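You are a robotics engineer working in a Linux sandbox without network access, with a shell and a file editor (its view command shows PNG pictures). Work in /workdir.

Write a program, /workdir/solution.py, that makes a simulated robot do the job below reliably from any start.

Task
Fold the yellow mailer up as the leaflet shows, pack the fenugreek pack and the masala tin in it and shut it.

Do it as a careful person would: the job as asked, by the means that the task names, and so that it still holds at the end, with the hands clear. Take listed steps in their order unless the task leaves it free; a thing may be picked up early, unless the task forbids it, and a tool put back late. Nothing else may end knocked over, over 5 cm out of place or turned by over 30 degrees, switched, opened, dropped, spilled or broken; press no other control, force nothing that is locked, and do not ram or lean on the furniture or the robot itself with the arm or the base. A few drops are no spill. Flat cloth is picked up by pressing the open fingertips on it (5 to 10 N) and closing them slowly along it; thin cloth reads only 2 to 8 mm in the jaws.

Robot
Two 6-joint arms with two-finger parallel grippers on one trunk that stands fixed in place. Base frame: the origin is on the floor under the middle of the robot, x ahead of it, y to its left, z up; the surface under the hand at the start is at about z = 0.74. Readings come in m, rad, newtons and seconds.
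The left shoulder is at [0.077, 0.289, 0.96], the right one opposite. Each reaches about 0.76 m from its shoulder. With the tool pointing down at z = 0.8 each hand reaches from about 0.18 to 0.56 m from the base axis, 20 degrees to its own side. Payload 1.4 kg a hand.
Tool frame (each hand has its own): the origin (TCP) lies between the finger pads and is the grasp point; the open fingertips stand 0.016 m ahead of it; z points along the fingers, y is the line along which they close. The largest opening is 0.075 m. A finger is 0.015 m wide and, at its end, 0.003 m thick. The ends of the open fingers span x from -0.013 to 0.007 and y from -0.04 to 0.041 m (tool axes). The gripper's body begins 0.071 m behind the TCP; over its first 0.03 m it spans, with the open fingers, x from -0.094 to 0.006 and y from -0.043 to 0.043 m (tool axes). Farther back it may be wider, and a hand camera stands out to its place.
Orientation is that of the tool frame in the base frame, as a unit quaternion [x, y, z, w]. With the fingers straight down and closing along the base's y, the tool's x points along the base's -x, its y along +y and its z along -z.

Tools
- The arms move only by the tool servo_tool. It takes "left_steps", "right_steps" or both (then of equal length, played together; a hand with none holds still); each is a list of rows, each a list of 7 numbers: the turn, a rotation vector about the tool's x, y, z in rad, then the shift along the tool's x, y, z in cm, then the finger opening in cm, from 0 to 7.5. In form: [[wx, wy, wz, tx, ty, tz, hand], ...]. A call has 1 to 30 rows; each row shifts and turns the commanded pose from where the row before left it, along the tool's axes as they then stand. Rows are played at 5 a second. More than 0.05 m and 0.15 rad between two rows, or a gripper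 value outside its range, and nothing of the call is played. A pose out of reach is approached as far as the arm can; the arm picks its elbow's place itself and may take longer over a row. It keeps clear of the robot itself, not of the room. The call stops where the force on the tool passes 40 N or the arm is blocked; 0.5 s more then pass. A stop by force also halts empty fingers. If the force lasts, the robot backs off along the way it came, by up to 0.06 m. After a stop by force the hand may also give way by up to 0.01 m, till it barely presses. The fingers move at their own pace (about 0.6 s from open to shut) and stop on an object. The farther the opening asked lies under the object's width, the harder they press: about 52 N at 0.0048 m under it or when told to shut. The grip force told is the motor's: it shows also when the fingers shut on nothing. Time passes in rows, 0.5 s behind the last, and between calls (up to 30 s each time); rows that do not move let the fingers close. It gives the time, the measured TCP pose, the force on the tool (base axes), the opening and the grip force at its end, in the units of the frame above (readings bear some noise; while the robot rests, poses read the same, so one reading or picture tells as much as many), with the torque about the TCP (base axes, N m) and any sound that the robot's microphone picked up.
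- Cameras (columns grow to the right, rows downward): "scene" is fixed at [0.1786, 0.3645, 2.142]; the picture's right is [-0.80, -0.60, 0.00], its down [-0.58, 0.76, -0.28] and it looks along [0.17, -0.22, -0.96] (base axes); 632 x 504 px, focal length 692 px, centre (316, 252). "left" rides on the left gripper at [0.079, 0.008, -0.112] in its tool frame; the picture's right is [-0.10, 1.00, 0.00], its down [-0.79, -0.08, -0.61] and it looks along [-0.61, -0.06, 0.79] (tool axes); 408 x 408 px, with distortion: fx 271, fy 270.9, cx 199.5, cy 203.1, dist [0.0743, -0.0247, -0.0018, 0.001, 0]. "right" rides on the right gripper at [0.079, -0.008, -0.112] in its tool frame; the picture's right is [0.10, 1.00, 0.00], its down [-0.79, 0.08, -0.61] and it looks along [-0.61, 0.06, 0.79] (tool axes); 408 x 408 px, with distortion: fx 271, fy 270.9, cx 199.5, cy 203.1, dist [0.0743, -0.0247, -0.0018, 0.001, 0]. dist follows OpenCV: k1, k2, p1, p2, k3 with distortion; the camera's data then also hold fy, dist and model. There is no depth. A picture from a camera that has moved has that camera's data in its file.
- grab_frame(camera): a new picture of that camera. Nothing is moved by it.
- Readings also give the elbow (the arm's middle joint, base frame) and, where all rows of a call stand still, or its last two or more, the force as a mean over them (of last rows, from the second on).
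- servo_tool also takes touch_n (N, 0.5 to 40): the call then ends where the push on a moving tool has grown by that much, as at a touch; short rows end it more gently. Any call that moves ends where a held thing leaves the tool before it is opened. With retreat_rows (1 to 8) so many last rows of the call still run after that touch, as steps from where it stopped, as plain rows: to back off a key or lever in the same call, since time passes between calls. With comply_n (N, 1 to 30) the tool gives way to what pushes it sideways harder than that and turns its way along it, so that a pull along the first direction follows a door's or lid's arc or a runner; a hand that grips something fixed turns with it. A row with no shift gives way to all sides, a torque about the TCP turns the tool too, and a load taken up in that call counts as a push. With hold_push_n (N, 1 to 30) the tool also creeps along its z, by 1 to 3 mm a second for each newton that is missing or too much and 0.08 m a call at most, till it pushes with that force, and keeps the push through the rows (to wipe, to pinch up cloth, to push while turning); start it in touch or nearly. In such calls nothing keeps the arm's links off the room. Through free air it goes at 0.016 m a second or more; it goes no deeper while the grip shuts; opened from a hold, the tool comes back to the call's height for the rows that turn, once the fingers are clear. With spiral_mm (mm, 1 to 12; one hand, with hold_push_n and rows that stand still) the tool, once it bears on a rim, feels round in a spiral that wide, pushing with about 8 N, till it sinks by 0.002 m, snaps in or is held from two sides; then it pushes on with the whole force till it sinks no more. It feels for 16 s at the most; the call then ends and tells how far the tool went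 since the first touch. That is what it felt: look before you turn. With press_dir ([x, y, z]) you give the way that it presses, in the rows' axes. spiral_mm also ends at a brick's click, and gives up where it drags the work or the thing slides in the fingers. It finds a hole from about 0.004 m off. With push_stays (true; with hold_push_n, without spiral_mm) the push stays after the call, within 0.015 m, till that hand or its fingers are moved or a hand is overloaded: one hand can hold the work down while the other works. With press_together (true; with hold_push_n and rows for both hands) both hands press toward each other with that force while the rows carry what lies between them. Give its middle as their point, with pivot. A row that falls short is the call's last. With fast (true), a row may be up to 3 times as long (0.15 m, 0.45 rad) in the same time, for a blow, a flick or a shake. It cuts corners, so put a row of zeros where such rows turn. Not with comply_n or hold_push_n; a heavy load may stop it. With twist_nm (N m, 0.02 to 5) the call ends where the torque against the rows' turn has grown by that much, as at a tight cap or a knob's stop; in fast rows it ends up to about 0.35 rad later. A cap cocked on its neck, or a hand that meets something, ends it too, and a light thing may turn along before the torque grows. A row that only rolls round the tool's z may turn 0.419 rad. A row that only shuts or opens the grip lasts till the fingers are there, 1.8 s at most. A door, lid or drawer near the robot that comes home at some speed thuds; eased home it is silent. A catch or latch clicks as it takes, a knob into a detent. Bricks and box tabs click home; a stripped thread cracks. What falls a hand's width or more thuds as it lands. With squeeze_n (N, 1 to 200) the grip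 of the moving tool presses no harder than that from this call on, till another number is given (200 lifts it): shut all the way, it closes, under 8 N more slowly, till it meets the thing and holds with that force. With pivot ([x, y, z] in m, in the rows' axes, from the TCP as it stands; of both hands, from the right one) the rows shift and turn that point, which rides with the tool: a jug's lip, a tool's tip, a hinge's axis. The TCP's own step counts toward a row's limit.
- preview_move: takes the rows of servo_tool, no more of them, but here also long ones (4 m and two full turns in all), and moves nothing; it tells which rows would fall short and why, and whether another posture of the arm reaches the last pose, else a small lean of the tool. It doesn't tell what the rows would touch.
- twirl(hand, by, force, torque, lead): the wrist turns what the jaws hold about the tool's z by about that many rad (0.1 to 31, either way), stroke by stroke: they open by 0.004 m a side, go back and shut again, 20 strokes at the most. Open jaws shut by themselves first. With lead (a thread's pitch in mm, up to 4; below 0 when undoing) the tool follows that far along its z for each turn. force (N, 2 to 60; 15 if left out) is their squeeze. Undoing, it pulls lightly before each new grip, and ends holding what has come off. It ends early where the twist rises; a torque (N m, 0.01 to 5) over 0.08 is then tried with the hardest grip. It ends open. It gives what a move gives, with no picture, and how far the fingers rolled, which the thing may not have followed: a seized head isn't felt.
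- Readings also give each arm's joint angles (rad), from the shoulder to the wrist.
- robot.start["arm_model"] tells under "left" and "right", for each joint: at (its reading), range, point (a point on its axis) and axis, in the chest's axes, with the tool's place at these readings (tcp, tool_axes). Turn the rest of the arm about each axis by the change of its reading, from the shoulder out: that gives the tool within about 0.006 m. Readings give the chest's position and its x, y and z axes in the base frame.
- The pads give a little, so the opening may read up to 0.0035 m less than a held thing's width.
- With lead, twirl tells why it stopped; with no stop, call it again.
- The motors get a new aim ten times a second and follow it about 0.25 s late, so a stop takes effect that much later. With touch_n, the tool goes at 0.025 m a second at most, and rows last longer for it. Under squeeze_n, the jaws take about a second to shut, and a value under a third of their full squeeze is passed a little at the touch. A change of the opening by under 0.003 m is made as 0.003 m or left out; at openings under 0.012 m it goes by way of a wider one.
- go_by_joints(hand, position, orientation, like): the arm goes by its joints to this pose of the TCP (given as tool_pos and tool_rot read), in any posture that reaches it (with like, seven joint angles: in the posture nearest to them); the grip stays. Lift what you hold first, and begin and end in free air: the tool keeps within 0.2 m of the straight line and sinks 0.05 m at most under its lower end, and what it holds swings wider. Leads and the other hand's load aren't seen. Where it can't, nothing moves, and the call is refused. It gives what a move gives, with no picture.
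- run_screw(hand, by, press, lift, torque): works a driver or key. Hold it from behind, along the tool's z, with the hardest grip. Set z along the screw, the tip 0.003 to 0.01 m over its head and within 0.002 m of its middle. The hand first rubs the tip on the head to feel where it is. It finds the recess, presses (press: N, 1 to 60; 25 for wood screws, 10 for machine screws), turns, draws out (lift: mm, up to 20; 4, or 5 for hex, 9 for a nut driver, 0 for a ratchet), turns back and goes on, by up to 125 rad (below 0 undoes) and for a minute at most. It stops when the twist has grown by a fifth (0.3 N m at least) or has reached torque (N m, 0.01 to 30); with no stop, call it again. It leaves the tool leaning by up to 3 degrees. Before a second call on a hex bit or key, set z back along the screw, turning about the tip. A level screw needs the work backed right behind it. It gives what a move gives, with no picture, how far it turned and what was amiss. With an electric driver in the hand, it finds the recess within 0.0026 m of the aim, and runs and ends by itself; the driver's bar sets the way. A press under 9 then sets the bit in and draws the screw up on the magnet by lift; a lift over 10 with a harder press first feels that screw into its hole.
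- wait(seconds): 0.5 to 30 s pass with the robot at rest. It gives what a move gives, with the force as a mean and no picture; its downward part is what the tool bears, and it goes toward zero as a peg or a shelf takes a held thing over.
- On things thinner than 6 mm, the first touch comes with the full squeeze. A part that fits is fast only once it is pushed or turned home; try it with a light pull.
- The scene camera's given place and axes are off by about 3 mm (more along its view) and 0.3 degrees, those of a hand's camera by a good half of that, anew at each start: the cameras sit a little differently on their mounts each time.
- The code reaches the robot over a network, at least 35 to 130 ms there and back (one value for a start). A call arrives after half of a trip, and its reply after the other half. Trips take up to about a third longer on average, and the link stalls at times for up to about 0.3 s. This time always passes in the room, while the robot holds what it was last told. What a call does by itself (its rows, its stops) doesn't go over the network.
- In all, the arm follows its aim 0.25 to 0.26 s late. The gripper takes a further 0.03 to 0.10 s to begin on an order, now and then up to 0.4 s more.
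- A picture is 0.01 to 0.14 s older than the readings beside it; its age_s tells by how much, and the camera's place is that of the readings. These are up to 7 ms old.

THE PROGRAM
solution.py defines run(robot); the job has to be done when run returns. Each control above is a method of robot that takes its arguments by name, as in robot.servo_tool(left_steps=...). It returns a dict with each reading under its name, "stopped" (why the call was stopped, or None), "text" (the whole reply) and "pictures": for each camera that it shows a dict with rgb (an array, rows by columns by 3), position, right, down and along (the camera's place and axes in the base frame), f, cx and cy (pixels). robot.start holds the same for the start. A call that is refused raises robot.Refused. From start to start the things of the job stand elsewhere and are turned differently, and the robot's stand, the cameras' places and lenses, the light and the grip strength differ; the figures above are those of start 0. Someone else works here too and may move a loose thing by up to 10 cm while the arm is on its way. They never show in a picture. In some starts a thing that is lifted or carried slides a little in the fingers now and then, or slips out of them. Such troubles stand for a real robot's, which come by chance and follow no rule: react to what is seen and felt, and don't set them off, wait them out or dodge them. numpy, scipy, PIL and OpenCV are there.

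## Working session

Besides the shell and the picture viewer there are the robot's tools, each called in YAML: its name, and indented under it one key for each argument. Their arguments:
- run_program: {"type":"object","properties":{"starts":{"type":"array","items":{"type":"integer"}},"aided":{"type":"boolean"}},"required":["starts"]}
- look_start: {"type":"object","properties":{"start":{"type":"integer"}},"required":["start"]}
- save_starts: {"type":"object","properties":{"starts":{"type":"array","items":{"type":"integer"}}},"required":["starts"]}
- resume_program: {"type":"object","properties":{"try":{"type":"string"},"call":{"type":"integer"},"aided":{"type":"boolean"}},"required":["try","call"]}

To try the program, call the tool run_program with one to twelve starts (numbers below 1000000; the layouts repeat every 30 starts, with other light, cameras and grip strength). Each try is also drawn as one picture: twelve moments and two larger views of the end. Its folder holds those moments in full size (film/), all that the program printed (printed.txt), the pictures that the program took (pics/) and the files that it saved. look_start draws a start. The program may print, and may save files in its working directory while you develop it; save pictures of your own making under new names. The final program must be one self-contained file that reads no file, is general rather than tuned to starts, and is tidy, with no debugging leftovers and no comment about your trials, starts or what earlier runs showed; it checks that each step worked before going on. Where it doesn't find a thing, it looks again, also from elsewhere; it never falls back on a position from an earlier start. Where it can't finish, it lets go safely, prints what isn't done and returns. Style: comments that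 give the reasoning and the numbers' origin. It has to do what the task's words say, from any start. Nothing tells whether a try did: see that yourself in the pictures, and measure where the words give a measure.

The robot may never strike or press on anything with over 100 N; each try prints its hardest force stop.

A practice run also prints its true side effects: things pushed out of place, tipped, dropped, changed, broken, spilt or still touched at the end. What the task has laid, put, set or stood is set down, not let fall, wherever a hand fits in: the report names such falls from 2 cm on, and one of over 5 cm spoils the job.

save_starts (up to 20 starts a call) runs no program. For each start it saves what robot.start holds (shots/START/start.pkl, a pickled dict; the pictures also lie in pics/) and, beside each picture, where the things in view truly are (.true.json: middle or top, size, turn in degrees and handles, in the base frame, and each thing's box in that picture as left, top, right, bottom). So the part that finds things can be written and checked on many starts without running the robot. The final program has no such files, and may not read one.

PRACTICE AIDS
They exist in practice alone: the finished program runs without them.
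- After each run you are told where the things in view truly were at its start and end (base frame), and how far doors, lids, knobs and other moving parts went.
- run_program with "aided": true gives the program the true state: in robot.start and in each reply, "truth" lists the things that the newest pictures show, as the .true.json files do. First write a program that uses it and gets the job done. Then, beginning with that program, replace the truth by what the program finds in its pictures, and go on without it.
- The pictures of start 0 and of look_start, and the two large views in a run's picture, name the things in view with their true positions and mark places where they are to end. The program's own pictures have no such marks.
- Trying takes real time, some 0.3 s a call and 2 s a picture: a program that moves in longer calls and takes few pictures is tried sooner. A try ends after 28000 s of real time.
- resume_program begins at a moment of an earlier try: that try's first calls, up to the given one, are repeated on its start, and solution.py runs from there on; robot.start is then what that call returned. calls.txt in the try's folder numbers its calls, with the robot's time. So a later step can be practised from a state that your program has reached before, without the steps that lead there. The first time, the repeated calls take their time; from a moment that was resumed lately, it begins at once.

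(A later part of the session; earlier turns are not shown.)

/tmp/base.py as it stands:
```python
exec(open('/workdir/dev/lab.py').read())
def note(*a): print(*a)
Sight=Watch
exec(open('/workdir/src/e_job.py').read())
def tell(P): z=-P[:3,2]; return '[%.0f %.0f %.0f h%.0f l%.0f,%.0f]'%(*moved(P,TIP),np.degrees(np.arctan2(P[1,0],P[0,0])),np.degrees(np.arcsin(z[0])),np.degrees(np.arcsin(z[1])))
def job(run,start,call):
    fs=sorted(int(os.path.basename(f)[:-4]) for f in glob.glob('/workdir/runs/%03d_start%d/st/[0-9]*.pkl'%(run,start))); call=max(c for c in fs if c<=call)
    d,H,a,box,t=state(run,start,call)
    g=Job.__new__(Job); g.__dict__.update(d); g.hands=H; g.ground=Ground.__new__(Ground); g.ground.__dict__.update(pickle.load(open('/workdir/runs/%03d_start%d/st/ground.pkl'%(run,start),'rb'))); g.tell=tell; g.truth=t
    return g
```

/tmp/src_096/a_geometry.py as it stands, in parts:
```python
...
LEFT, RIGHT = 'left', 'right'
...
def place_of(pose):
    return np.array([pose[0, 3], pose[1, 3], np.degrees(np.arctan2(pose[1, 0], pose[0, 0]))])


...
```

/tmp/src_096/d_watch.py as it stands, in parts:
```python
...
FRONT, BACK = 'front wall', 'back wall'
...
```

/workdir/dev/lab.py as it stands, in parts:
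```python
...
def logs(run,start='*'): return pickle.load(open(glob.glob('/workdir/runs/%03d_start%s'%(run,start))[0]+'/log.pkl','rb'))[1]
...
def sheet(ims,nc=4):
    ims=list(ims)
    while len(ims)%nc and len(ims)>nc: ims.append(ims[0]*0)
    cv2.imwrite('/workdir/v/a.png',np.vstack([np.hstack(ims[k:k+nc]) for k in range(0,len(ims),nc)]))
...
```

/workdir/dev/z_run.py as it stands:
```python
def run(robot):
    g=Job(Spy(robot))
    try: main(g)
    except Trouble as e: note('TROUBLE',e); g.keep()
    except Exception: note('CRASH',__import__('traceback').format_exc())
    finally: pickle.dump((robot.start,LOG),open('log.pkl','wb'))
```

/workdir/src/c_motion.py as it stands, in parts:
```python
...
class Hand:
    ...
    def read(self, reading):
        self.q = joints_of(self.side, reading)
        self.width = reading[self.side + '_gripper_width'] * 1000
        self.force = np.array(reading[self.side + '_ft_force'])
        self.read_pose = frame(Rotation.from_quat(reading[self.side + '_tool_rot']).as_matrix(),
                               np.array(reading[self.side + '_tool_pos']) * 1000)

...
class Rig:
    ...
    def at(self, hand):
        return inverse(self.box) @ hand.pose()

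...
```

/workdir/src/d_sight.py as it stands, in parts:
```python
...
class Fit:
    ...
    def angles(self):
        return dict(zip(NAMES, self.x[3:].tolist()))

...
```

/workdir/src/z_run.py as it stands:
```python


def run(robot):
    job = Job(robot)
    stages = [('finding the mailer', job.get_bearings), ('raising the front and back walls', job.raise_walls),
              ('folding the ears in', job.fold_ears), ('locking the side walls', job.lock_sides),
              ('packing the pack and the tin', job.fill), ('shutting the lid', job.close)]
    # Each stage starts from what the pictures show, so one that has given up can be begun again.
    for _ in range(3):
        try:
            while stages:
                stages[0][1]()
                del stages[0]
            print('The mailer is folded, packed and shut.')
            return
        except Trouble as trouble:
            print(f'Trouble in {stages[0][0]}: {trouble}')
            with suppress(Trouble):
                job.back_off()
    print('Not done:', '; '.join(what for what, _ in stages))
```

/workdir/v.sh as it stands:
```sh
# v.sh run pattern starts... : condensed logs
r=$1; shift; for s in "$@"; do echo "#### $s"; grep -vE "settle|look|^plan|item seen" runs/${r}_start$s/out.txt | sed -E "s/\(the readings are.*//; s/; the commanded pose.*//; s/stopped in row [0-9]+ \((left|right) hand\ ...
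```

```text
truly, at the end (base frame, m): yellow mailer middle [0.351, 0.075, 0.747], turned -94.0 degrees; fenugreek pack middle [0.359, 0.057, 0.759], turned -91.0 degrees; yellow mailer inside top [0.355, 0.075, 0.749], turned -94.0 degrees; masala tin middle [0.342, 0.069, 0.775], turned 82.0 degrees; yellow mailer left lid wing middle [0.381, 0.161, 0.872], turned to 98.7 degrees (shut 90.0, open 0.0); yellow mailer left wall top middle [0.353, 0.175, 0.811], turned to 83.1 degrees (shut 90.0, open 0.0); yellow mailer left outer wall middle [0.356, 0.178, 0.779], turned to 89.6 degrees (shut 90.0, open 0.0); yellow mailer left inner wall middle [0.355, 0.171, 0.78], turned to 96.2 degrees (shut 90.0, open 0.0); yellow mailer right lid wing middle [0.388, -0.043, 0.876], turned to 1.4 degrees (shut 90.0, open 0.0); yellow mailer tuck flap middle [0.383, 0.073, 0.962], turned to 0.7 degrees (shut 90.0, open 0.0); yellow mailer lid middle [0.397, 0.072, 0.875], turned to 4.5 degrees (shut 90.0, open 0.0); yellow mailer right wall top middle [0.338, -0.024, 0.811], turned to 82.6 degrees (shut 90.0, open 0.0); yellow mailer front wall middle [0.288, 0.08, 0.773], turned to 90.5 degrees (shut 90.0, open 0.0); yellow mailer right outer wall middle [0.341, -0.028, 0.779], turned to 89.6 degrees (shut 90.0, open 0.0); yellow mailer right inner wall middle [0.341, -0.021, 0.78], turned to 96.7 degrees (shut 90.0, open 0.0); yellow mailer right back ear middle [0.375, -0.027, 0.781], turned to 89.5 degrees (shut 90.0, open 0.0)
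truly, parts that move: yellow mailer front wall turns from 90 (shut) to 0 (open) degrees: 0 at the start, 0 to 140.8 on the way, 90.5 at the end; yellow mailer right front ear turns from 90 (shut) to 0 (open) degrees: -0 at the start, -9.4 to 145.2 on the way, 89.6 at the end; yellow mailer right outer wall turns from 90 (shut) to 0 (open) degrees: 0 at the start, 0 to 90.4 on the way, 89.6 at the end; yellow mailer right wall top turns from 90 (shut) to 0 (open) degrees: 0 at the start, -9.8 to 139.6 on the way, 82.6 at the end; yellow mailer left front ear turns from 90 (shut) to 0 (open) degrees: -0 at the start, -9.4 to 146.4 on the way, 89.6 at the end; yellow mailer right inner wall turns from 90 (shut) to 0 (open) degrees: 0 at the start, -0.4 to 123.8 on the way, 96.7 at the end; yellow mailer left outer wall turns from 90 (shut) to 0 (open) degrees: 0 at the start, -5.2 to 90.6 on the way, 89.6 at the end; yellow mailer back wall turns from 90 (shut) to 0 (open) degrees: -0 at the start, -0 to 146 on the way, 89.4 at the end

start 78: the program ran to its end; ended at 1943 s after 988 calls; force stops 0; side effects: none; picture: runs/103_start78/film.png
truly, at the start (base frame, m): yellow mailer middle [0.435, 0.179, 0.741], turned -81.0 degrees; fenugreek pack middle [0.36, -0.187, 0.758], turned 117.0 degrees; yellow mailer inside top [0.439, 0.18, 0.743], turned -81.0 degrees; masala tin middle [0.444, -0.145, 0.758], turned 117.0 degrees; yellow mailer left inner wall middle [0.402, 0.38, 0.741], turned to 0.0 degrees (shut 90.0, open 0.0); yellow mailer left front ear middle [0.324, 0.29, 0.741], turned to -0.0 degrees (shut 90.0, open 0.0); yellow mailer left wall top middle [0.408, 0.347, 0.741], turned to 0.0 degrees (shut 90.0, open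 0.0); yellow mailer left outer wall middle [0.413, 0.312, 0.741], turned to 0.0 degrees (shut 90.0, open 0.0); yellow t-shirt middle [0.633, -0.441, 0.772], its own corners (two of the hem, then the upper outer ends) [[0.554, -0.445, 0.741], [0.626, -0.437, 0.741], [0.682, -0.539, 0.741], [0.578, -0.364, 0.741]], the middle of its top edge [0.717, -0.464, 0.745], 21% lying open; yellow mailer left back ear middle [0.505, 0.319, 0.741], turned to 0.0 degrees (shut 90.0, open 0.0); bamboo board middle [0.402, -0.166, 0.744], turned 117.0 degrees; yellow mailer front wall middle [0.344, 0.164, 0.741], turned to 0.0 degrees (shut 90.0, open 0.0); yellow mailer left lid wing middle [0.599, 0.323, 0.741], turned to 0.0 degrees (shut 90.0, open 0.0)
truly, at the end (base frame, m): yellow mailer left wall top middle [0.359, 0.226, 0.805], turned to 86.2 degrees (shut 90.0, open 0.0); yellow mailer right wall top middle [0.467, 0.057, 0.805], turned to 82.5 degrees (shut 90.0, open 0.0); bamboo board middle [0.409, -0.166, 0.744], turned 119.0 degrees; yellow mailer right outer wall middle [0.469, 0.054, 0.773], turned to 89.6 degrees (shut 90.0, open 0.0); yellow mailer right lid wing middle [0.463, 0.063, 0.779], turned to 89.6 degrees (shut 90.0, open 0.0); yellow mailer right inner wall middle [0.465, 0.06, 0.774], turned to 96.8 degrees (shut 90.0, open 0.0); yellow mailer left lid wing middle [0.365, 0.217, 0.779], turned to 94.9 degrees (shut 90.0, open 0.0); yellow mailer left outer wall middle [0.358, 0.228, 0.773], turned to 89.6 degrees (shut 90.0, open 0.0); yellow mailer left inner wall middle [0.361, 0.222, 0.774], turned to 93.2 degrees (shut 90.0, open 0.0); yellow mailer lid middle [0.413, 0.141, 0.802], turned to 90.9 degrees (shut 90.0, open 0.0); yellow mailer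 front wall middle [0.361, 0.108, 0.773], turned to 89.2 degrees (shut 90.0, open 0.0); yellow mailer tuck flap middle [0.363, 0.109, 0.772], turned to 88.7 degrees (shut 90.0, open 0.0); yellow mailer back wall middle [0.465, 0.174, 0.773], turned to 91.2 degrees (shut 90.0, open 0.0); yellow t-shirt middle [0.633, -0.441, 0.772], its own corners (two of the hem, then the upper outer ends) [[0.554, -0.445, 0.741], [0.626, -0.437, 0.741], [0.682, -0.539, 0.741], [0.578, -0.364, 0.741]], the middle of its top edge [0.717, -0.464, 0.745], 21% lying open
truly, parts that move: yellow mailer left inner wall turns from 90 (shut) to 0 (open) degrees: 0 at the start, -0.2 to 113.4 on the way, 93.2 at the end; yellow mailer left front ear turns from 90 (shut) to 0 (open) degrees: -0 at the start, -8.2 to 143.7 on the way, 89.5 at the end; yellow mailer left wall top turns from 90 (shut) to 0 (open) degrees: 0 at the start, -0.1 to 86.5 on the way, 86.2 at the end; yellow mailer left outer wall turns from 90 (shut) to 0 (open) degrees: 0 at the start, -10.8 to 90.5 on the way, 89.6 at the end; yellow mailer left back ear turns from 90 (shut) to 0 (open) degrees: 0 at the start, -24.8 to 140.8 on the way, 89.5 at the end; yellow mailer front wall turns from 90 (shut) to 0 (open) degrees: 0 at the start, 0 to 140.2 on the way, 89.2 at the end; yellow mailer left lid wing turns from 90 (shut) to 0 (open) degrees: 0 at the start, -0.1 to 168.8 on the way, 94.9 at the end; yellow mailer right front ear turns from 90 (shut) to 0 (open) degrees: -0 at the start, -8.2 to 147.8 on the way, 89.5 at the end
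```

```bash
cd /workdir; G='^zz' H=60 W=140 sh v.sh 103 73; G='^zz' H=50 W=140 sh v.sh 103 62
```

```text
#### 73
8 == t=13 [295.2 254.6 -91.2] q94  
-- back wall not lifted 0
 engaged -0.5 52.0
 engaged 1.5 54.8
25 !! ['the held thing left the tool
25 l 117 82 13 F -2 -1 5 w50 B(-4 -7 2) RBE=2
 levered 42 49.8
26 l 116 80 22 F 0 3 -1 w75 RBE=0
 engaged -2 51.5
 engaged 0.5 62.8
44 !! ['LIMIT 40 N 
44 l 118 85 3 F -1 -1 0 w55 B(-7 -6 2) BW=3 RBE=2
TROUBLE the left arm was stopped: LIMIT 40 N 
45 l 111 85 46 F -0 -0 -2 w74 B(-9 -20 2) BW=0
50 == t=97 [274.1 258.7 -88.8] q85  
-- back wall not lifted 1
TROUBLE no way to get at it
54 == t=100 [274.1 258.7 -88.8] q83  
-- back wall not lifted 2
TROUBLE no way to get at it
59 == t=104 [274.1 258.6 -88.8] q84  
-- back wall not lifted 3
TROUBLE no way to get at it
64 == t=108 [274.1 258.6 -88.8] q83  
-- back wall not lifted 4
TROUBLE no way to get at it
69 == t=112 [274.1 258.6 -88.8] q84  
-- back wall not lifted 5
TROUBLE no way to get at it
74 == t=116 [274.1 258.6 -88.8] q84  
-- back wall not lifted 6
TROUBLE no way to get at it
79 == t=120 [274.1 258.6 -88.8] q83  
-- back wall not lifted 7
TROUBLE no way to get at it
84 == t=124 [274.1 258.6 -88.8] q84  
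STAGE TROUBLE back wall not lifted
89 == t=128 [274.1 258.6 -88.8] q84  
-- back wall not lifted 0
TROUBLE no way to get at it
94 == t=132 [274.1 258.6 -88.8] q84  
-- back wall not lifted 1
TROUBLE no way to get at it
99 == t=136 [274.1 258.6 -88.8] q83  
-- back wall not lifted 2
TROUBLE no way to get at it
104 == t=139 [274.1 258.6 -88.8] q84  
-- back wall not lifted 3
TROUBLE no way to get at it
107 == t=139 [274.1 258.6 -88.8] q84  
-- back wall not lifted 4
TROUBLE no way to get at it
110 == t=139 [274.1 258.6 -88.8] q84  
-- back wall not lifted 5
TROUBLE no way to get at it
113 == t=139 [274.1 258.6 -88.8] q84  
-- back wall not lifted 6
TROUBLE no way to get at it
116 == t=139 [274.1 258.6 -88.8] q84  
-- back wall not lifted 7
#### 62
9 == t=16 [ 306.6  245.1 -114.9] q88  
-- back wall not lifted 0
 engaged -0.5 49.7
 engaged 1.5 49.0
 engaged -2 50.8
 engaged 0.5 55.1
39 l -118 69 27 F -0 -4 16 w55 BW=63 LBE=-6
 levered 62 54.9
41 l -120 90 24 F 0 -1 5 w55 B(-1 7 -1) BW=39 LBE=-3
42 l -121 96 31 F -1 -1 -1 w59 B(-4 11 -1) tilt2 BW=30 LOW=-5
43 l -125 99 70 F -1 -0 -1 w75 B(-9 7 0) tilt8 B=8
47 == t=95 [256.2 446.6 175.5] q76 tilt8 BW=22 LOW=-0 LBE=-1 !B~18/8
-- front wall not lifted 0
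-- raise_front 100 40
TROUBLE the jaws shut on nothing
57 == t=113 [255.8 447.9 175.5] q62 tilt8 L=-2 !B~19/8
-- front wall not lifted 1
-- raise_front 100 40
TROUBLE the jaws shut on nothing
68 == t=135 [255.8 447.9 175.5] q62 tilt8 !B~20/8
-- front wall not lifted 2
-- raise_front 100 40
TROUBLE the jaws shut on nothing
79 == t=156 [255.8 447.7 175.5] q62 tilt8 !B~20/8
-- front wall not lifted 3
-- raise_front 100 40
92 == t=186 [256.  447.6 175.5] q69 tilt8 !B~20/8
-- front wall not lifted 4
-- raise_front 100 40
TROUBLE the jaws shut on nothing
101 == t=200 [256.  447.  175.5] q62 tilt8 !B~20/8
-- front wall not lifted 5
-- raise_front 100 40
TROUBLE the jaws shut on nothing
110 == t=219 [256.1 446.9 175.5] q62 tilt8 !B~20/8
-- front wall not lifted 6
-- raise_front 100 40
TROUBLE the jaws shut on nothing
121 == t=242 [255.9 447.  175.5] q62 tilt8 !B~21/8
-- front wall not lifted 7
-- raise_front 100 40
TROUBLE the jaws shut on nothing
132 == t=264 [256.1 446.8 175.5] q62 tilt8 !B~21/8
-- front wall not lifted 8
-- raise_front 100 40
TROUBLE the jaws shut on nothing
143 == t=286 [256.  446.7 175.6] q62 tilt8 !B~21/8
-- front wall not lifted 9
-- raise_front 100 40
TROUBLE the jaws shut on nothing
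```

```bash
cd /workdir; grep -vE "settle" runs/103_start59/out.txt | cut -c1-130 | head -90
```

```text
9 == t=13 [306.2 161.  -88. ] q91  
-- back wall not lifted 0
plan 1.95 right room 40 [118 91 12 h4 l12,-21]
plan 1.95 right room 40 [118 91 12 h4 l12,-21]
 engaged -0.5 55.0
17 r 118 83 26 F -0 1 13 w55 BW=41 RBE=-4
 levered 42 54.7
18 wait ROW=-2
19 r 119 91 15 F 3 -3 9 w55 BW=19 RBE=-1 RWT=2
20 r 116 99 23 F -1 -0 -1 w59 tilt17 B=17 BW=17 RBE=1 ROW=0
21 r 113 102 53 F 1 -3 0 w75 B=0
25 == t=46 [305.4 161.9 -86.9] q83  
-- front wall not lifted 0
-- lift_lid 85
drag [305.4 161.9 -86.9] [270.   80.  -86.9]
36 == t=78 [277.9  88.5 -85.2] q81  
plan 0.76 left room 11 [165 -8 1 h-150 l7,4] [-68 252 27 h-90 l-65,-0]
45 l -69 52 190 F -0 4 -1 w0 BW=88 L=9 RBE=-1
47 l -112 231 117 F 2 -5 0 w0 BW=43 L=1
54 == t=120 [277.9  89.  -85.1] q71  
-- front wall not lifted 1
-- tip 43
plan 2.00 left room 13 [-60 119 83 h150 l-0,5]
56 look l [-3.4  2.6 -1.1] q57 of 208
63 l -61 156 2 F 0 0 2 w0 tilt17 B=17 BW=18 L=-1
65 l -55 169 47 F 0 -1 -1 w0 tilt14 B=14 BW=24
70 == t=153 [277.7  88.3 -85.2] q66 tilt17 B=17 !FW~15/0
-- front wall not lifted 2
-- tip 0
plan 1.98 left room 18 [70 -5 51 h180 l-15,5]
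73 look l [-7.   0.4  1. ] q58 of 168
76 l 67 -23 6 F -1 1 4 w0 B(-4 -1 1) B=0
82 == t=182 [278.   88.7 -85.2] q72  
-- front wall not lifted 3
-- lift_lid 85
plan 0.55 right room 13 [-177 4 1 h-30 l-14,8] [68 259 55 h-100 l72,-10]
91 r 70 60 199 F -1 4 -2 w0 tilt1 BW=88 L=7
93 r 114 232 97 F 0 4 -2 w0 BW=44 L=1
100 == t=243 [277.9  89.1 -85.2] q75  
-- front wall not lifted 4
-- tip 43
plan 1.99 left room 15 [60 119 82 h-150 l-0,-10]
106 l 60 157 5 F 1 -1 2 w0 tilt17 B=17 BW=19 L=-1
108 l 62 151 46 F 0 1 -0 w0 tilt12 B=12 BW=24
113 == t=268 [278.   89.1 -85.1] q72 B=0 
-- front wall not lifted 5
-- lift_lid 85
plan 0.45 left room 14 [165 -8 1 h-150 l7,4] [-68 248 50 h-90 l-65,-0]
122 l -69 51 187 F -1 5 -1 w0 BW=90 L=7
124 l -112 236 115 F 1 -5 2 w0 BW=45 L=1
131 == t=329 [277.8  89.3 -85. ] q72  
-- front wall not lifted 6
-- tip 44
plan 1.99 left room 15 [-60 118 83 h-30 l-0,-10]
136 l -60 155 2 F -1 -1 2 w0 tilt17 B=17 BW=17 L=-1
138 l -56 157 49 F -1 1 -1 w0 tilt13 B=13 BW=23
143 == t=356 [278.3  89.2 -85.2] q66 tilt17 B=17 
-- front wall not lifted 7
-- tip 0
plan 1.98 left room 24 [0 -5 50 h-31 l-15,5]
146 look l [0. 0. 0.] NOFIT
150 l -2 -22 4 F -4 0 9 w0 B=0
156 == t=384 [278.   89.1 -85.2] q69  
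-- front wall not lifted 8
-- lift_lid 85
plan 0.25 left room 13 [165 -8 1 h-150 l7,4] [-68 260 55 h-80 l-72,-10]
165 l -69 58 201 F 1 4 -2 w0 tilt1 BW=89 L=7
167 l -115 242 111 F 3 -3 2 w0 BW=44 L=1
174 == t=445 [277.7  89.5 -85. ] q72  
-- front wall not lifted 9
-- tip 43
plan 1.99 left room 15 [60 119 82 h150 l-0,-10]
178 look l [-6.4 -0.1 -1.9] q69 of 150
181 l 59 159 4 F -0 -2 2 w0 tilt17 B=17 BW=18 L=-1
183 l 64 157 46 F -1 0 -1 w0 tilt13 B=13 BW=23
188 == t=479 [278.8  89.6 -85. ] q78 tilt17 B=17 
STAGE TROUBLE front wall not lifted
192 == t=483 [278.6  89.4 -85. ] q68 tilt17 
-- front wall not lifted 0
-- tip 0
plan 1.98 left room 24 [0 -6 49 h-31 l-15,5]
195 look l [0. 0. 0.] NOFIT
198 l -3 -25 4 F -2 0 8 w0 B=0 BW=26
204 == t=511 [277.8  89.5 -85.1] q71  
-- front wall not lifted 1
-- lift_lid 85
plan 0.85 left room 14 [165 -8 1 h-150 l7,4] [-68 248 49 h-90 l-65,-0]
214 l -68 53 187 F -0 5 -1 w0 BW=89 L=6
216 l -111 238 114 F 1 -5 2 w0 BW=44 L=1
224 == t=568 [277.5  89.9 -85. ] q70  
```

```bash
cd /workdir; for f in $(grep -lE "^-- tip [3-5][0-9]" runs/0[89]*/out.txt runs/10*/out.txt | grep -v 103_start59); do echo $f; grep -E "^-- tip [3-5][0-9]" -A8 $f | grep -E "==|tilt|^--" | head -4 | cut -c1-100; done; echo; for s in 54 55 56 57 58 60 61 74 78; do echo -n "$s: "; sed -n '1,/front wall not up/p' runs/103_start$s/out.txt | grep -E "^-- (tip|raise|lift)|levered|engaged|^drag|TROUBLE" | cut -c1-60 | tr '\n' '|'; echo; done
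```

```text
runs/090_start13/out.txt
-- tip 42.5
65 l 58 158 1 F 1 -2 2 w0 tilt42 B=42 BW=41 RBE=0
72 == t=137 [298.2 245.3 -91. ] B(-0 2 0) tilt42
-- front wall not lifted 2
runs/091_start37/out.txt
-- tip 32.381915337400606
42 l 59 161 7 F -0 -3 1 w0 tilt33 B=33
48 == t=93 [ 396.2  102.7 -111. ] q89 tilt33 
-- front wall not lifted 1
runs/092_start37/out.txt
-- tip 31
44 l 57 161 4 F -2 -7 0 w0 tilt31 B=31
50 == t=97 [ 390.2  103.8 -110.4] q85 tilt31 
-- front wall not lifted 1
runs/096_start42/out.txt
-- tip 32
45 l -69 101 3 F -3 -7 3 w0 tilt32 B=32
51 == t=85 [468.5  96.5 -79.9] q82 tilt32 
-- front wall not lifted 1
runs/103_start55/out.txt
-- tip 32
42 l -70 107 4 F -2 -4 2 w0 tilt32 B=32
48 == t=94 [367.1  99.5 -90.9] q80 tilt32 
-- front wall not lifted 1
runs/103_start56/out.txt
-- tip 43
92 l 57 157 3 F 1 -1 5 w0 tilt42 B=42 LBE=0 BW=42
99 == t=243 [297.2  24.1 -88.1] q89 tilt42 
-- front wall not lifted 2
runs/103_start58/out.txt
-- tip 30
70 l -69 108 2 F -2 -5 1 w0 tilt29 B=29
77 == t=153 [447.9 190.2 -74. ] q82 tilt29 
-- front wall not lifted 1
runs/103_start60/out.txt
-- tip 30
51 l -70 104 3 F -1 -4 2 w0 tilt29 B=29
58 == t=109 [402.5 170.5 -66.5] q83 tilt29 
-- front wall not lifted 1
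runs/103_start74/out.txt
-- tip 30
49 l -71 107 5 F 2 -6 1 w0 tilt29 B=29
56 == t=109 [410.8 347.4 -97.1] q82 tilt29 
-- front wall not lifted 1

54:  engaged -0.5 55.5| levered 62 47.3| engaged 1.5 48.8|TROUBLE the left arm does not reach there| engaged -0.5 50.5|TROUBLE the right arm does not reach there| engaged -0.5 55.0| levered 62 55.0|-- tip 28|-- raise_front 140 24|-- lift_lid 136|drag [350.9 217.9 -47.1] [ 360.  200. -125.]|drag [ 364.1  202.4 -126.2] [ 340.  160. -105.]|drag [ 339.7  160.  -104.9] [400. 160. -95.]|drag [390.7 152.7 -95.3] [400. 160. -75.]|drag [394.9 162.8 -74.3] [ 400.  200. -105.]|drag [ 375.7  181.6 -100.6] [400. 160. -95.]|TROUBLE the box has moved|TROUBLE the box has moved|TROUBLE no way to get at it|TROUBLE no way to get at it|STAGE TROUBLE right wing not folded|TROUBLE the box has moved|TROUBLE no way to get at it|TROUBLE no way to get at it|TROUBLE no way to get at it|TROUBLE no way to get at it|STAGE TROUBLE right wing not folded|
55:  engaged -0.5 54.8| levered 62 49.6| engaged 1.5 55.1| levered 62 55.1|-- tip 32|-- raise_front 140 24|-- lift_lid 136|drag [360.6  93.8 -91.5] [ 400.  200. -135.]|drag [ 366.6  239.2 -147.6] [ 400.  200. -115.]|drag [ 399.3  201.2 -114.3] [380. 160. -95.]|drag [375.9 159.7 -95.6] [380. 160. -75.]|TROUBLE the right arm was stopped: stopped in row 3 (right h|drag [363.8 186.5 -72.8] [ 400.  200. -105.]|drag [ 383.2  184.3 -103.2] [380. 200. -75.]|drag [367.2 217.7 -73.6] [ 400.  200. -115.]|TROUBLE the right arm was stopped: stopped in row 2 (right h|TROUBLE the card leaves no room for the hand|TROUBLE the card leaves no room for the hand|TROUBLE the card leaves no room for the hand|TROUBLE the card leaves no room for the hand|STAGE TROUBLE right wall not locked|drag [ 376.6  177.7 -106.5] [380. 160. -85.]|STAGE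 TROUBLE left wall not lifted|
56:  engaged -0.5 54.9| levered 52 46.5|TROUBLE the right arm does not reach there| engaged -0.5 54.9| levered 52 54.9|-- lift_lid 85|drag [331.2 187.5 -92.9] [300.   80.  -92.9]|drag [311.7  82.5 -89.9] [300.   40.  -89.9]|-- tip 43|-- raise_front 100 36|drag [297.2  24.1 -88.1] [340.  160.  -88.1]|
57:  engaged -0.5 50.0| engaged 1.5 49.2| engaged -2 49.6| engaged 0.5 55.0| levered 62 54.8|-- tip 23|-- tip 23|-- tip 23|-- tip 23|-- raise_front 140 24|TROUBLE the jaws shut on nothing|-- tip 23|-- raise_front 140 24|drag [292.8 351.6 -21.7] [460.  320.  -21.7]|-- lift_lid 136|drag [492.4 326.3 -12.3] [ 400.  320. -115.]|drag [ 394.7  320.4 -118.6] [ 400.  200. -105.]|drag [ 402.2  199.5 -104.8] [380. 200. -95.]|drag [380.2 200.1 -94.5] [420. 200. -95.]|drag [410.  194.9 -95.9] [400. 200. -75.]|drag [394.  202.8 -72.3] [420. 200. -85.]|drag [414.8 159.8 -89. ] [ 380.  160. -125.]|drag [ 390.7  189.7 -119.8] [ 380.  160. -105.]|drag [ 377.7  147.5 -104.6] [ 460.  200. -125.]|drag [ 461.7  199.2 -124. ] [ 420.  320. -135.]|
58:  engaged -0.5 50.0|TROUBLE the left arm does not reach there| engaged -0.5 54.6| levered 62 47.3| engaged 1.5 49.1| engaged -2 55.2| levered 62 55.2|-- tip 30|-- raise_front 120 24|
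60:  engaged -0.5 54.1| levered 62 46.9|TROUBLE the left arm does not reach there| engaged -0.5 55.1| levered 62 55.1|-- tip 30|-- raise_front 140 24|-- lift_lid 136|drag [392.7 177.2 -65.5] [ 400.  280. -125.]|-- lift_lid 136|drag [ 392.5  289.9 -135.5] [ 360.  240. -135.]|drag [ 358.7  242.6 -134.7] [ 420.  200. -105.]|drag [ 415.8  201.7 -105.4] [400. 160. -75.]|TROUBLE the left arm was stopped: stopped in row 8 (left han|TROUBLE the card leaves no room for the hand|drag [380.8 151.3 -76.7] [ 400.  200. -105.]|drag [ 381.3  189.4 -101.9] [400. 200. -75.]|drag [371.9 214.2 -68.3] [ 400.   80. -105.]|drag [ 385.6   76.6 -101.5] [ 440.  200. -125.]|drag [ 432.6  205.8 -124.8] [ 420.  320. -135.]|
61:  engaged -0.5 55.2| levered 62 46.6| engaged 1.5 54.8| levered 62 54.8|-- raise_front 120 24|
74:  engaged -0.5 51.5| engaged 1.5 48.3| engaged -2 54.7| levered 62 55.0|-- tip 30|-- raise_front 120 24|
78:  engaged -0.5 55.4| levered 62 55.4|-- tip 29|-- raise_front 120 24|
```

```bash
cd /workdir; sed -n 40,48p runs/103_start62/calls.txt | cut -c1-200; cat > /tmp/t2.py <<'E'
exec(open('/tmp/base.py').read())
for c in (40,41,42,43,44):
    try:
        g=job(103,62,c); h=g.hands[LEFT]; print(c,tell(g.at(h)),h.width,place_of(g.box),g.angles[BACK],g.angles['floor'],g.loose)
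    except Exception as e: print(c,e)
L=logs(103,62); print([(l[0],l[1]) for l in L][:16])
ims=[cv2.resize(l[3]['pictures'][l[1]]['rgb'][...,::-1],(500,400)) for l in L if 5<l[0]<48]; sheet(ims[-9:],3)
E
python3 /tmp/t2.py; ls runs/103_start62/film | head -20
```

```text
40 84.3 s wait
41 86.1 s servo_tool
42 88.0 s servo_tool
43 89.2 s servo_tool
44 94.6 s servo_tool
45 94.7 s grab_frame
46 94.8 s grab_frame
47 95.0 s grab_frame
48 101.8 s servo_tool
40 [-117 70 28 h11 l12,-60] 55.1 [ 310.3  245.1 -115. ] -0.35295772381445306 -0.0 {'back wall'}
41 [-120 90 24 h7 l12,-38] 55.1 [ 310.3  245.1 -115. ] -0.35295772381445306 -0.0 {'back wall'}
42 [-121 96 31 h7 l12,-39] 59.0 [ 310.3  245.1 -115. ] -0.35295772381445306 -0.0 {'back wall'}
43 [-125 99 70 h7 l13,-34] 75.1 [ 310.3  245.1 -115. ] -0.35295772381445306 -0.0 {'back wall'}
44 [-58 -85 244 h-162 l-3,-27] 75.1 [ 310.3  245.1 -115. ] 26.92 -0.0 {'back wall'}
[(1, 'scene'), (4, 'scene'), (7, 'scene'), (8, 'left'), (9, 'right'), (11, 'left'), (19, 'left'), (26, 'left'), (32, 'left'), (45, 'scene'), (46, 'left'), (47, 'right'), (49, 'left'), (55, 'scene'), (56, 'left'), (57, 'right')]
00_0s.png
01_22s.png
02_56s.png
03_114s.png
04_157s.png
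05_211s.png
06_279s.png
07_344s.png
08_410s.png
09_456s.png
10_526s.png
11_563s.png
```

```bash
cd /workdir; for r in 092 094 096; do for f in runs/${r}_start*/out.txt; do echo -n "${f:5:11}: "; grep -E "^ (levered|engaged)" $f | cut -c1-22 | sed 's/engaged/e/;s/levered/L/' | tr '\n' '|'; echo; done; done 2>/dev/null | cut -c1-150; for s in 54 57 58 62 73; do sed -n 3,14p runs/103_start$s/out.txt | cut -c1-120| grep -E "plan|settle|engaged|look"; done
```

```text
092_start30:  e -0.5 50.6| e 1.5 48.3| e -2 51.3| e -0.5 55.2| L 62 55.0|
092_start31:  e -0.5 55.1| L 62 54.8|
092_start32:  e -0.5 55.1| L 62 55.0|
092_start33:  e -0.5 50.3| e 1.5 51.5| e -2 54.6| L 62 55.0|
092_start34:  e -0.5 55.2| L 62 55.0|
092_start35:  e -0.5 55.1| L 62 55.1|
092_start36:  e -0.5 55.3| L 62 55.0|
092_start37:  e -0.5 54.9| L 62 49.0| e 1.5 54.9| L 62 54.9|
092_start38:  e -0.5 55.3| L 62 54.9|
092_start39:  e -0.5 54.7| L 62 54.7|
092_start40:  e -0.5 51.8| e 1.5 48.4| e -2 47.9| e 0.5 54.9| L 62 46.7| e -0.5 55.1| L 62 55.1|
092_start41:  e -0.5 52.1| e 1.5 54.9| L 62 54.6|
094_start37: 
096_start42:  e -0.5 55.0| L 62 46.8| e 1.5 54.3| L 62 54.5|
096_start43:  e -0.5 55.5| L 42 55.2|
096_start44:  e -0.5 50.5| e 1.5 49.0| e -2 50.3| e 0.5 55.0| L 62 54.8|
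096_start45:  e -0.5 55.0| L 62 54.8|
096_start46:  e -0.5 54.7| L 62 54.7|
096_start47:  e -0.5 55.0| L 62 55.0|
096_start48:  e -0.5 55.0| L 62 55.0|
096_start49:  e -0.5 55.0| L 62 54.9|
096_start50:  e -0.5 54.7|
096_start51:  e -0.5 49.4| e 1.5 48.3| e -2 54.8| L 62 54.8|
096_start52:  e -0.5 54.8| L 62 54.6|
096_start53:  e -0.5 55.4| L 62 55.3|
plan 1.98 left room 38 [-118 91 12 h7 l18,-20]
plan 1.84 left room 17 [118 88 17 h174 l-12,-30]
14 look l [-16.1   6.4   0.9] q63 of 104
17 settle [[2,0,-2],[1,2,4],[1,1,2]]
 engaged -0.5 55.5
23 look l [-11.3 -19.7  -1.5] q54 of 116
29 settle [[-2,1,2],[-1,1,5],[-1,0,5],[0,2,5],[2,4,4],[0,0,0]]
 engaged 1.5 48.8
plan 1.86 left room 40 [-118 91 12 h176 l-12,-21]
plan 1.72 left room 17 [118 88 17 h174 l-12,-30]
12 look l [-8.8  6.8  7.6] q69 of 114
 engaged -0.5 50.0
25 settle [[2,0,0],[2,1,3],[2,1,3],[-3,-3,-7],[2,2,3],[-1,-2,-1]]
 engaged 1.5 49.2
33 settle [[2,1,-1],[-1,-1,-3],[-1,-1,0]]
 engaged -2 49.6
 engaged 0.5 55.0
plan 1.95 left room 38 [-118 91 12 h173 l-18,-20]
plan 1.64 left room 16 [118 88 17 h170 l-18,-29]
12 look l [-10.7   0.3  -7.2] q61 of 106
20 settle [[-2,1,-2],[-2,-2,-3],[-3,0,1],[3,3,8],[2,4,8],[-3,-3,-5],[1,3,3],[0,-2,-2]]
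 engaged -0.5 50.0
plan 1.59 left room 38 [118 91 12 h173 l-18,-20]
plan 1.48 left room 17 [-118 88 17 h6 l12,-30]
36 settle [[-4,3,0],[0,3,1],[0,0,1]]
 engaged -0.5 54.6
plan 1.95 left room 40 [-118 91 12 h4 l12,-21]
plan 1.35 left room 17 [-118 88 17 h6 l12,-30]
14 settle [[-1,3,1],[-1,3,1],[0,1,1]]
 engaged -0.5 49.7
 engaged 1.5 49.0
26 look l [ 2.9 -8.6  1. ] q71 of 111
 engaged -2 50.8
35 settle [[-4,1,0],[-2,1,3],[0,0,1]]
 engaged 0.5 55.1
plan 1.95 left room 40 [118 91 12 h176 l-12,-21]
plan 1.95 left room 40 [118 91 12 h176 l-12,-21]
11 look l [-20.2  10.1   2.9] q67 of 104
14 settle [[0,1,1],[2,2,2],[0,1,1]]
 engaged -0.5 52.0
19 look l [-6.9 -1.7  0.4] q71 of 108
 engaged 1.5 54.8
31 settle [[0,7,5],[-2,0,3],[-1,0,4],[0,0,0]]
```

```bash
cd /workdir; for s in 54 74; do sed -n '/right wing not folded 0/,$p' runs/103_start$s/out.txt | grep -v settle | cut -c1-120 | head -34; done
```

```text
-- right wing not folded 0
plan 0.73 right room 13 [-86 -63 79 h178 l-30,-3] [137 89 125 h-118 l44,-10]
511 look r [0. 0. 0.] NOFIT
516 r 136 54 123 F -2 3 -1 w0 B(-1 -9 0) RLW=4 L=1
517 r 133 37 120 F 3 1 -1 w0 B(-1 -9 0) BW=91 RLW=15
518 r 120 28 124 F 5 -1 2 w0 B(-1 -9 0) tilt1 FW=90 RLW=30 L=6
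519 r 104 31 128 F 7 -1 1 w0 B(-2 -9 0) tilt2 RLW=27 L=12
520 r 86 33 135 F 7 0 0 w0 B(-2 -9 0) tilt2 RLW=17 L=17
521 r 84 39 134 F 13 -1 3 w0 B(-7 -6 3) tilt1 RLW=12 L=23
522 !! ['the left forearm leant on something, up to 5 N']
522 r 76 51 133 F 16 -2 6 w0 B(-22 -2 7) tilt1 L=24 TF=2
523 !! ['the left forearm leant on something, up to 5 N']
527 r 114 10 167 F -3 2 2 w0 B(-17 -8 3) L=11
533 == t=1114 [ 375.7  181.6 -100.6] q60   f m
-- right wing not folded 1
drag [ 375.7  181.6 -100.6] [400. 160. -95.]
TROUBLE the box has moved
543 == t=1155 [ 375.7  181.6 -100.6] NOFIT   f m
548 == t=1171 [ 378.2  180.3 -101.1] q64  !TF~9/1 f m
-- left wing not folded 0
plan 1.13 left room 14 [59 -64 76 h3 l45,-2] [-136 75 131 h44 l-40,-25]
550 look r [ 3.   4.5 -1.9] q45 of 121
558 l -132 60 125 F -3 3 -1 w0 tilt2 LLW=2
559 l -133 40 123 F -2 3 -1 w0 tilt3 LLW=12 L=16
560 l -126 17 114 F -2 4 0 w0 tilt4 LLW=34 L=18
561 l -118 9 112 F -5 4 -0 w0 tilt5 LLW=46
562 l -106 2 111 F -5 3 -2 w0 tilt5 LLW=69 L=16
563 l -85 0 115 F -5 1 -1 w0 tilt2 FW=89 LLW=102 L=10
564 l -69 7 119 F -3 2 -1 w0 tilt1 LLW=121 L=8
565 l -61 20 120 F -3 2 -2 w0 LLW=136 L=6
566 l -52 32 123 F -1 -4 2 w0 FW=87 LLW=153
570 l -126 -16 144 F 1 1 -2 w0 BW=89 LLW=88 L=8
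571 r 59 -72 80 F -3 1 -0 w44 B(13 -3 2) FW=89 RWT=90 RIW=89
576 == t=1234 [ 376.8  182.3 -101.5] NOFIT B(13 -3 2) !TF~9/1 f m
-- right wing not folded 0
drag [ 353.5  201.7 -104.6] [ 380.  200. -125.]
TROUBLE the box has moved
887 == t=1773 [ 353.1  199.2 -104.5] q70   f m
-- left wing not folded 0
plan 1.05 left room 13 [59 -63 76 h3 l45,-2] [-137 83 129 h44 l-40,-25]
889 look r [ 6.3  1.7 -1.6] q53 of 168
893 look l [-4.5  7.   0.3] q79 of 196
896 l -131 68 121 F -2 2 -2 w0 B(4 -1 2) LLW=3
897 l -129 45 120 F -3 2 -2 w0 B(12 -8 7) L=8
900 l -98 9 117 F -4 0 -2 w0 B(51 -11 18) FW=91
901 l -86 13 123 F -5 2 -1 w0 B(59 -5 14) tilt3 LLW=9
902 l -63 18 127 F -5 2 -2 w0 B(81 4 14) tilt5 LLW=7 L=11
903 l -52 26 127 F -4 2 -2 w0 B(96 7 14) tilt5 LLW=5
904 l -44 39 124 F -1 -1 2 w0 B(104 9 12) tilt5 LLW=1 L=8
914 == t=1822 [ 351.6  198.3 -103.6] NOFIT B(104 23 9) tilt3 !LLW~90/1 f m
918 == t=1834 [351.7  87.8 -94.4] q57 B(-4 -2 -1) tilt3  f m
-- right wing not folded 1
plan 0.53 right room 12 [-90 -63 76 h177 l-45,-2] [137 76 129 h-44 l40,-25]
TROUBLE the box has moved
928 == t=1862 [351.7  87.8 -94.4] NOFIT B(-4 -2 -1) tilt3  f m
933 == t=1877 [352.5  87.3 -94.7] q53 B(-4 -3 -0) tilt3  f m
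-- left wing not folded 1
plan 0.99 left room 5 [74 -62 76 h3 l45,-2] [-136 73 129 h-0 l-44,-10]
TROUBLE the box has moved
943 == t=1901 [352.5  87.3 -94.7] NOFIT B(-4 -3 -0) tilt3  f m
948 == t=1915 [352.8  87.4 -94.7] q54 B(-4 -3 -0) tilt3  f m
-- right wing not folded 2
plan 0.46 right room 11 [-90 -63 76 h177 l-45,-2] [137 76 130 h-44 l40,-25]
TROUBLE the box has moved
958 == t=1946 [352.8  87.4 -94.7] NOFIT B(-4 -3 -0) tilt3  f m
963 == t=1961 [354.4  87.2 -94.7] q53 B(-4 -5 -0) tilt3  f m
-- right wing not folded 3
plan 0.21 right room 10 [-90 -63 76 h177 l-45,-2] [137 77 130 h-128 l40,-25]
```

```bash
cd /workdir; ls; wc -l src/*.py dev/*.py; cat v.sh; cat dv.sh; cat dev/x.py
```

```text
__pycache__
build.py
dd.sh
dev
dv.sh
mk.sh
o.sh
pics
runs
safe_102.py
shots
solution.py
src
start0
util.py
v
v.sh
   300 src/a_geometry.py
   398 src/b_ways.py
   293 src/c_motion.py
   405 src/d_sight.py
   134 src/d_watch.py
   670 src/e_job.py
    20 src/z_run.py
    39 dev/base0.py
    10 dev/brief.py
    19 dev/cal.py
    96 dev/card.py
   116 dev/d_aid.py
    18 dev/dry.py
    26 dev/e1.py
     9 dev/e2.py
    20 dev/e3.py
     6 dev/ed.py
    12 dev/f1.py
    43 dev/feas.py
    29 dev/fita.py
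    30 dev/fitc.py
    24 dev/fitc2.py
    13 dev/fitc3.py
    14 dev/fitk.py
   140 dev/geo.py
    36 dev/kin0.py
    39 dev/lab.py
    14 dev/lay.py
    22 dev/maps.py
    19 dev/ov.py
    28 dev/prim.py
    67 dev/rig1.py
    93 dev/rig2.py
   110 dev/rig3.py
   159 dev/rig4.py
   170 dev/rig5.py
    23 dev/sets.py
    23 dev/show.py
     6 dev/t.py
    11 dev/top.py
    59 dev/vis0.py
    56 dev/vtest.py
    10 dev/x.py
    32 dev/x_main.py
    63 dev/x_roll.py
     6 dev/z_run.py
  3930 total
# v.sh run pattern starts... : condensed logs
r=$1; shift; for s in "$@"; do echo "#### $s"; grep -vE "settle|look|^plan|item seen" runs/${r}_start$s/out.txt | sed -E "s/\(the readings are.*//; s/; the commanded pose.*//; s/stopped in row [0-9]+ \((left|right) hand\): //; s/the force on the tool passed its limit at/LIMIT/" | grep -vE "${G:-^zzz}" | cut -c1-${W:-130} | head -${H:-60}; done
cd /workdir; cat src/a_*.py src/b_*.py src/c_*.py src/d_*.py dev/d_aid.py src/e_*.py dev/z_run.py dev/x.py > solution.py
exec(open('/workdir/dev/x_main.py').read())
def back(g,run):
    for d in glob.glob('/workdir/runs/%03d_start*'%run):
        for c,l in enumerate(open(d+'/calls.txt').read().split('\n'),1):
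            if len(l.split())>1 and abs(float(l.split()[1])-g.robot.start['t'])<.12 and os.path.exists(d+'/st/%d.pkl'%c):
                hs=pickle.load(open(d+'/st/%d.pkl'%c,'rb'))[1]
                if all(abs(hs[h]['q']-g.hands[h].q).max()<.01 for h in SIDES): g.load(run,c,d.split('start')[1]); return int(d.split('start')[1]),c
def resumed(g):
    note(back(g,96)); g.loud=True; Job.verbose=True
    g.close()
```

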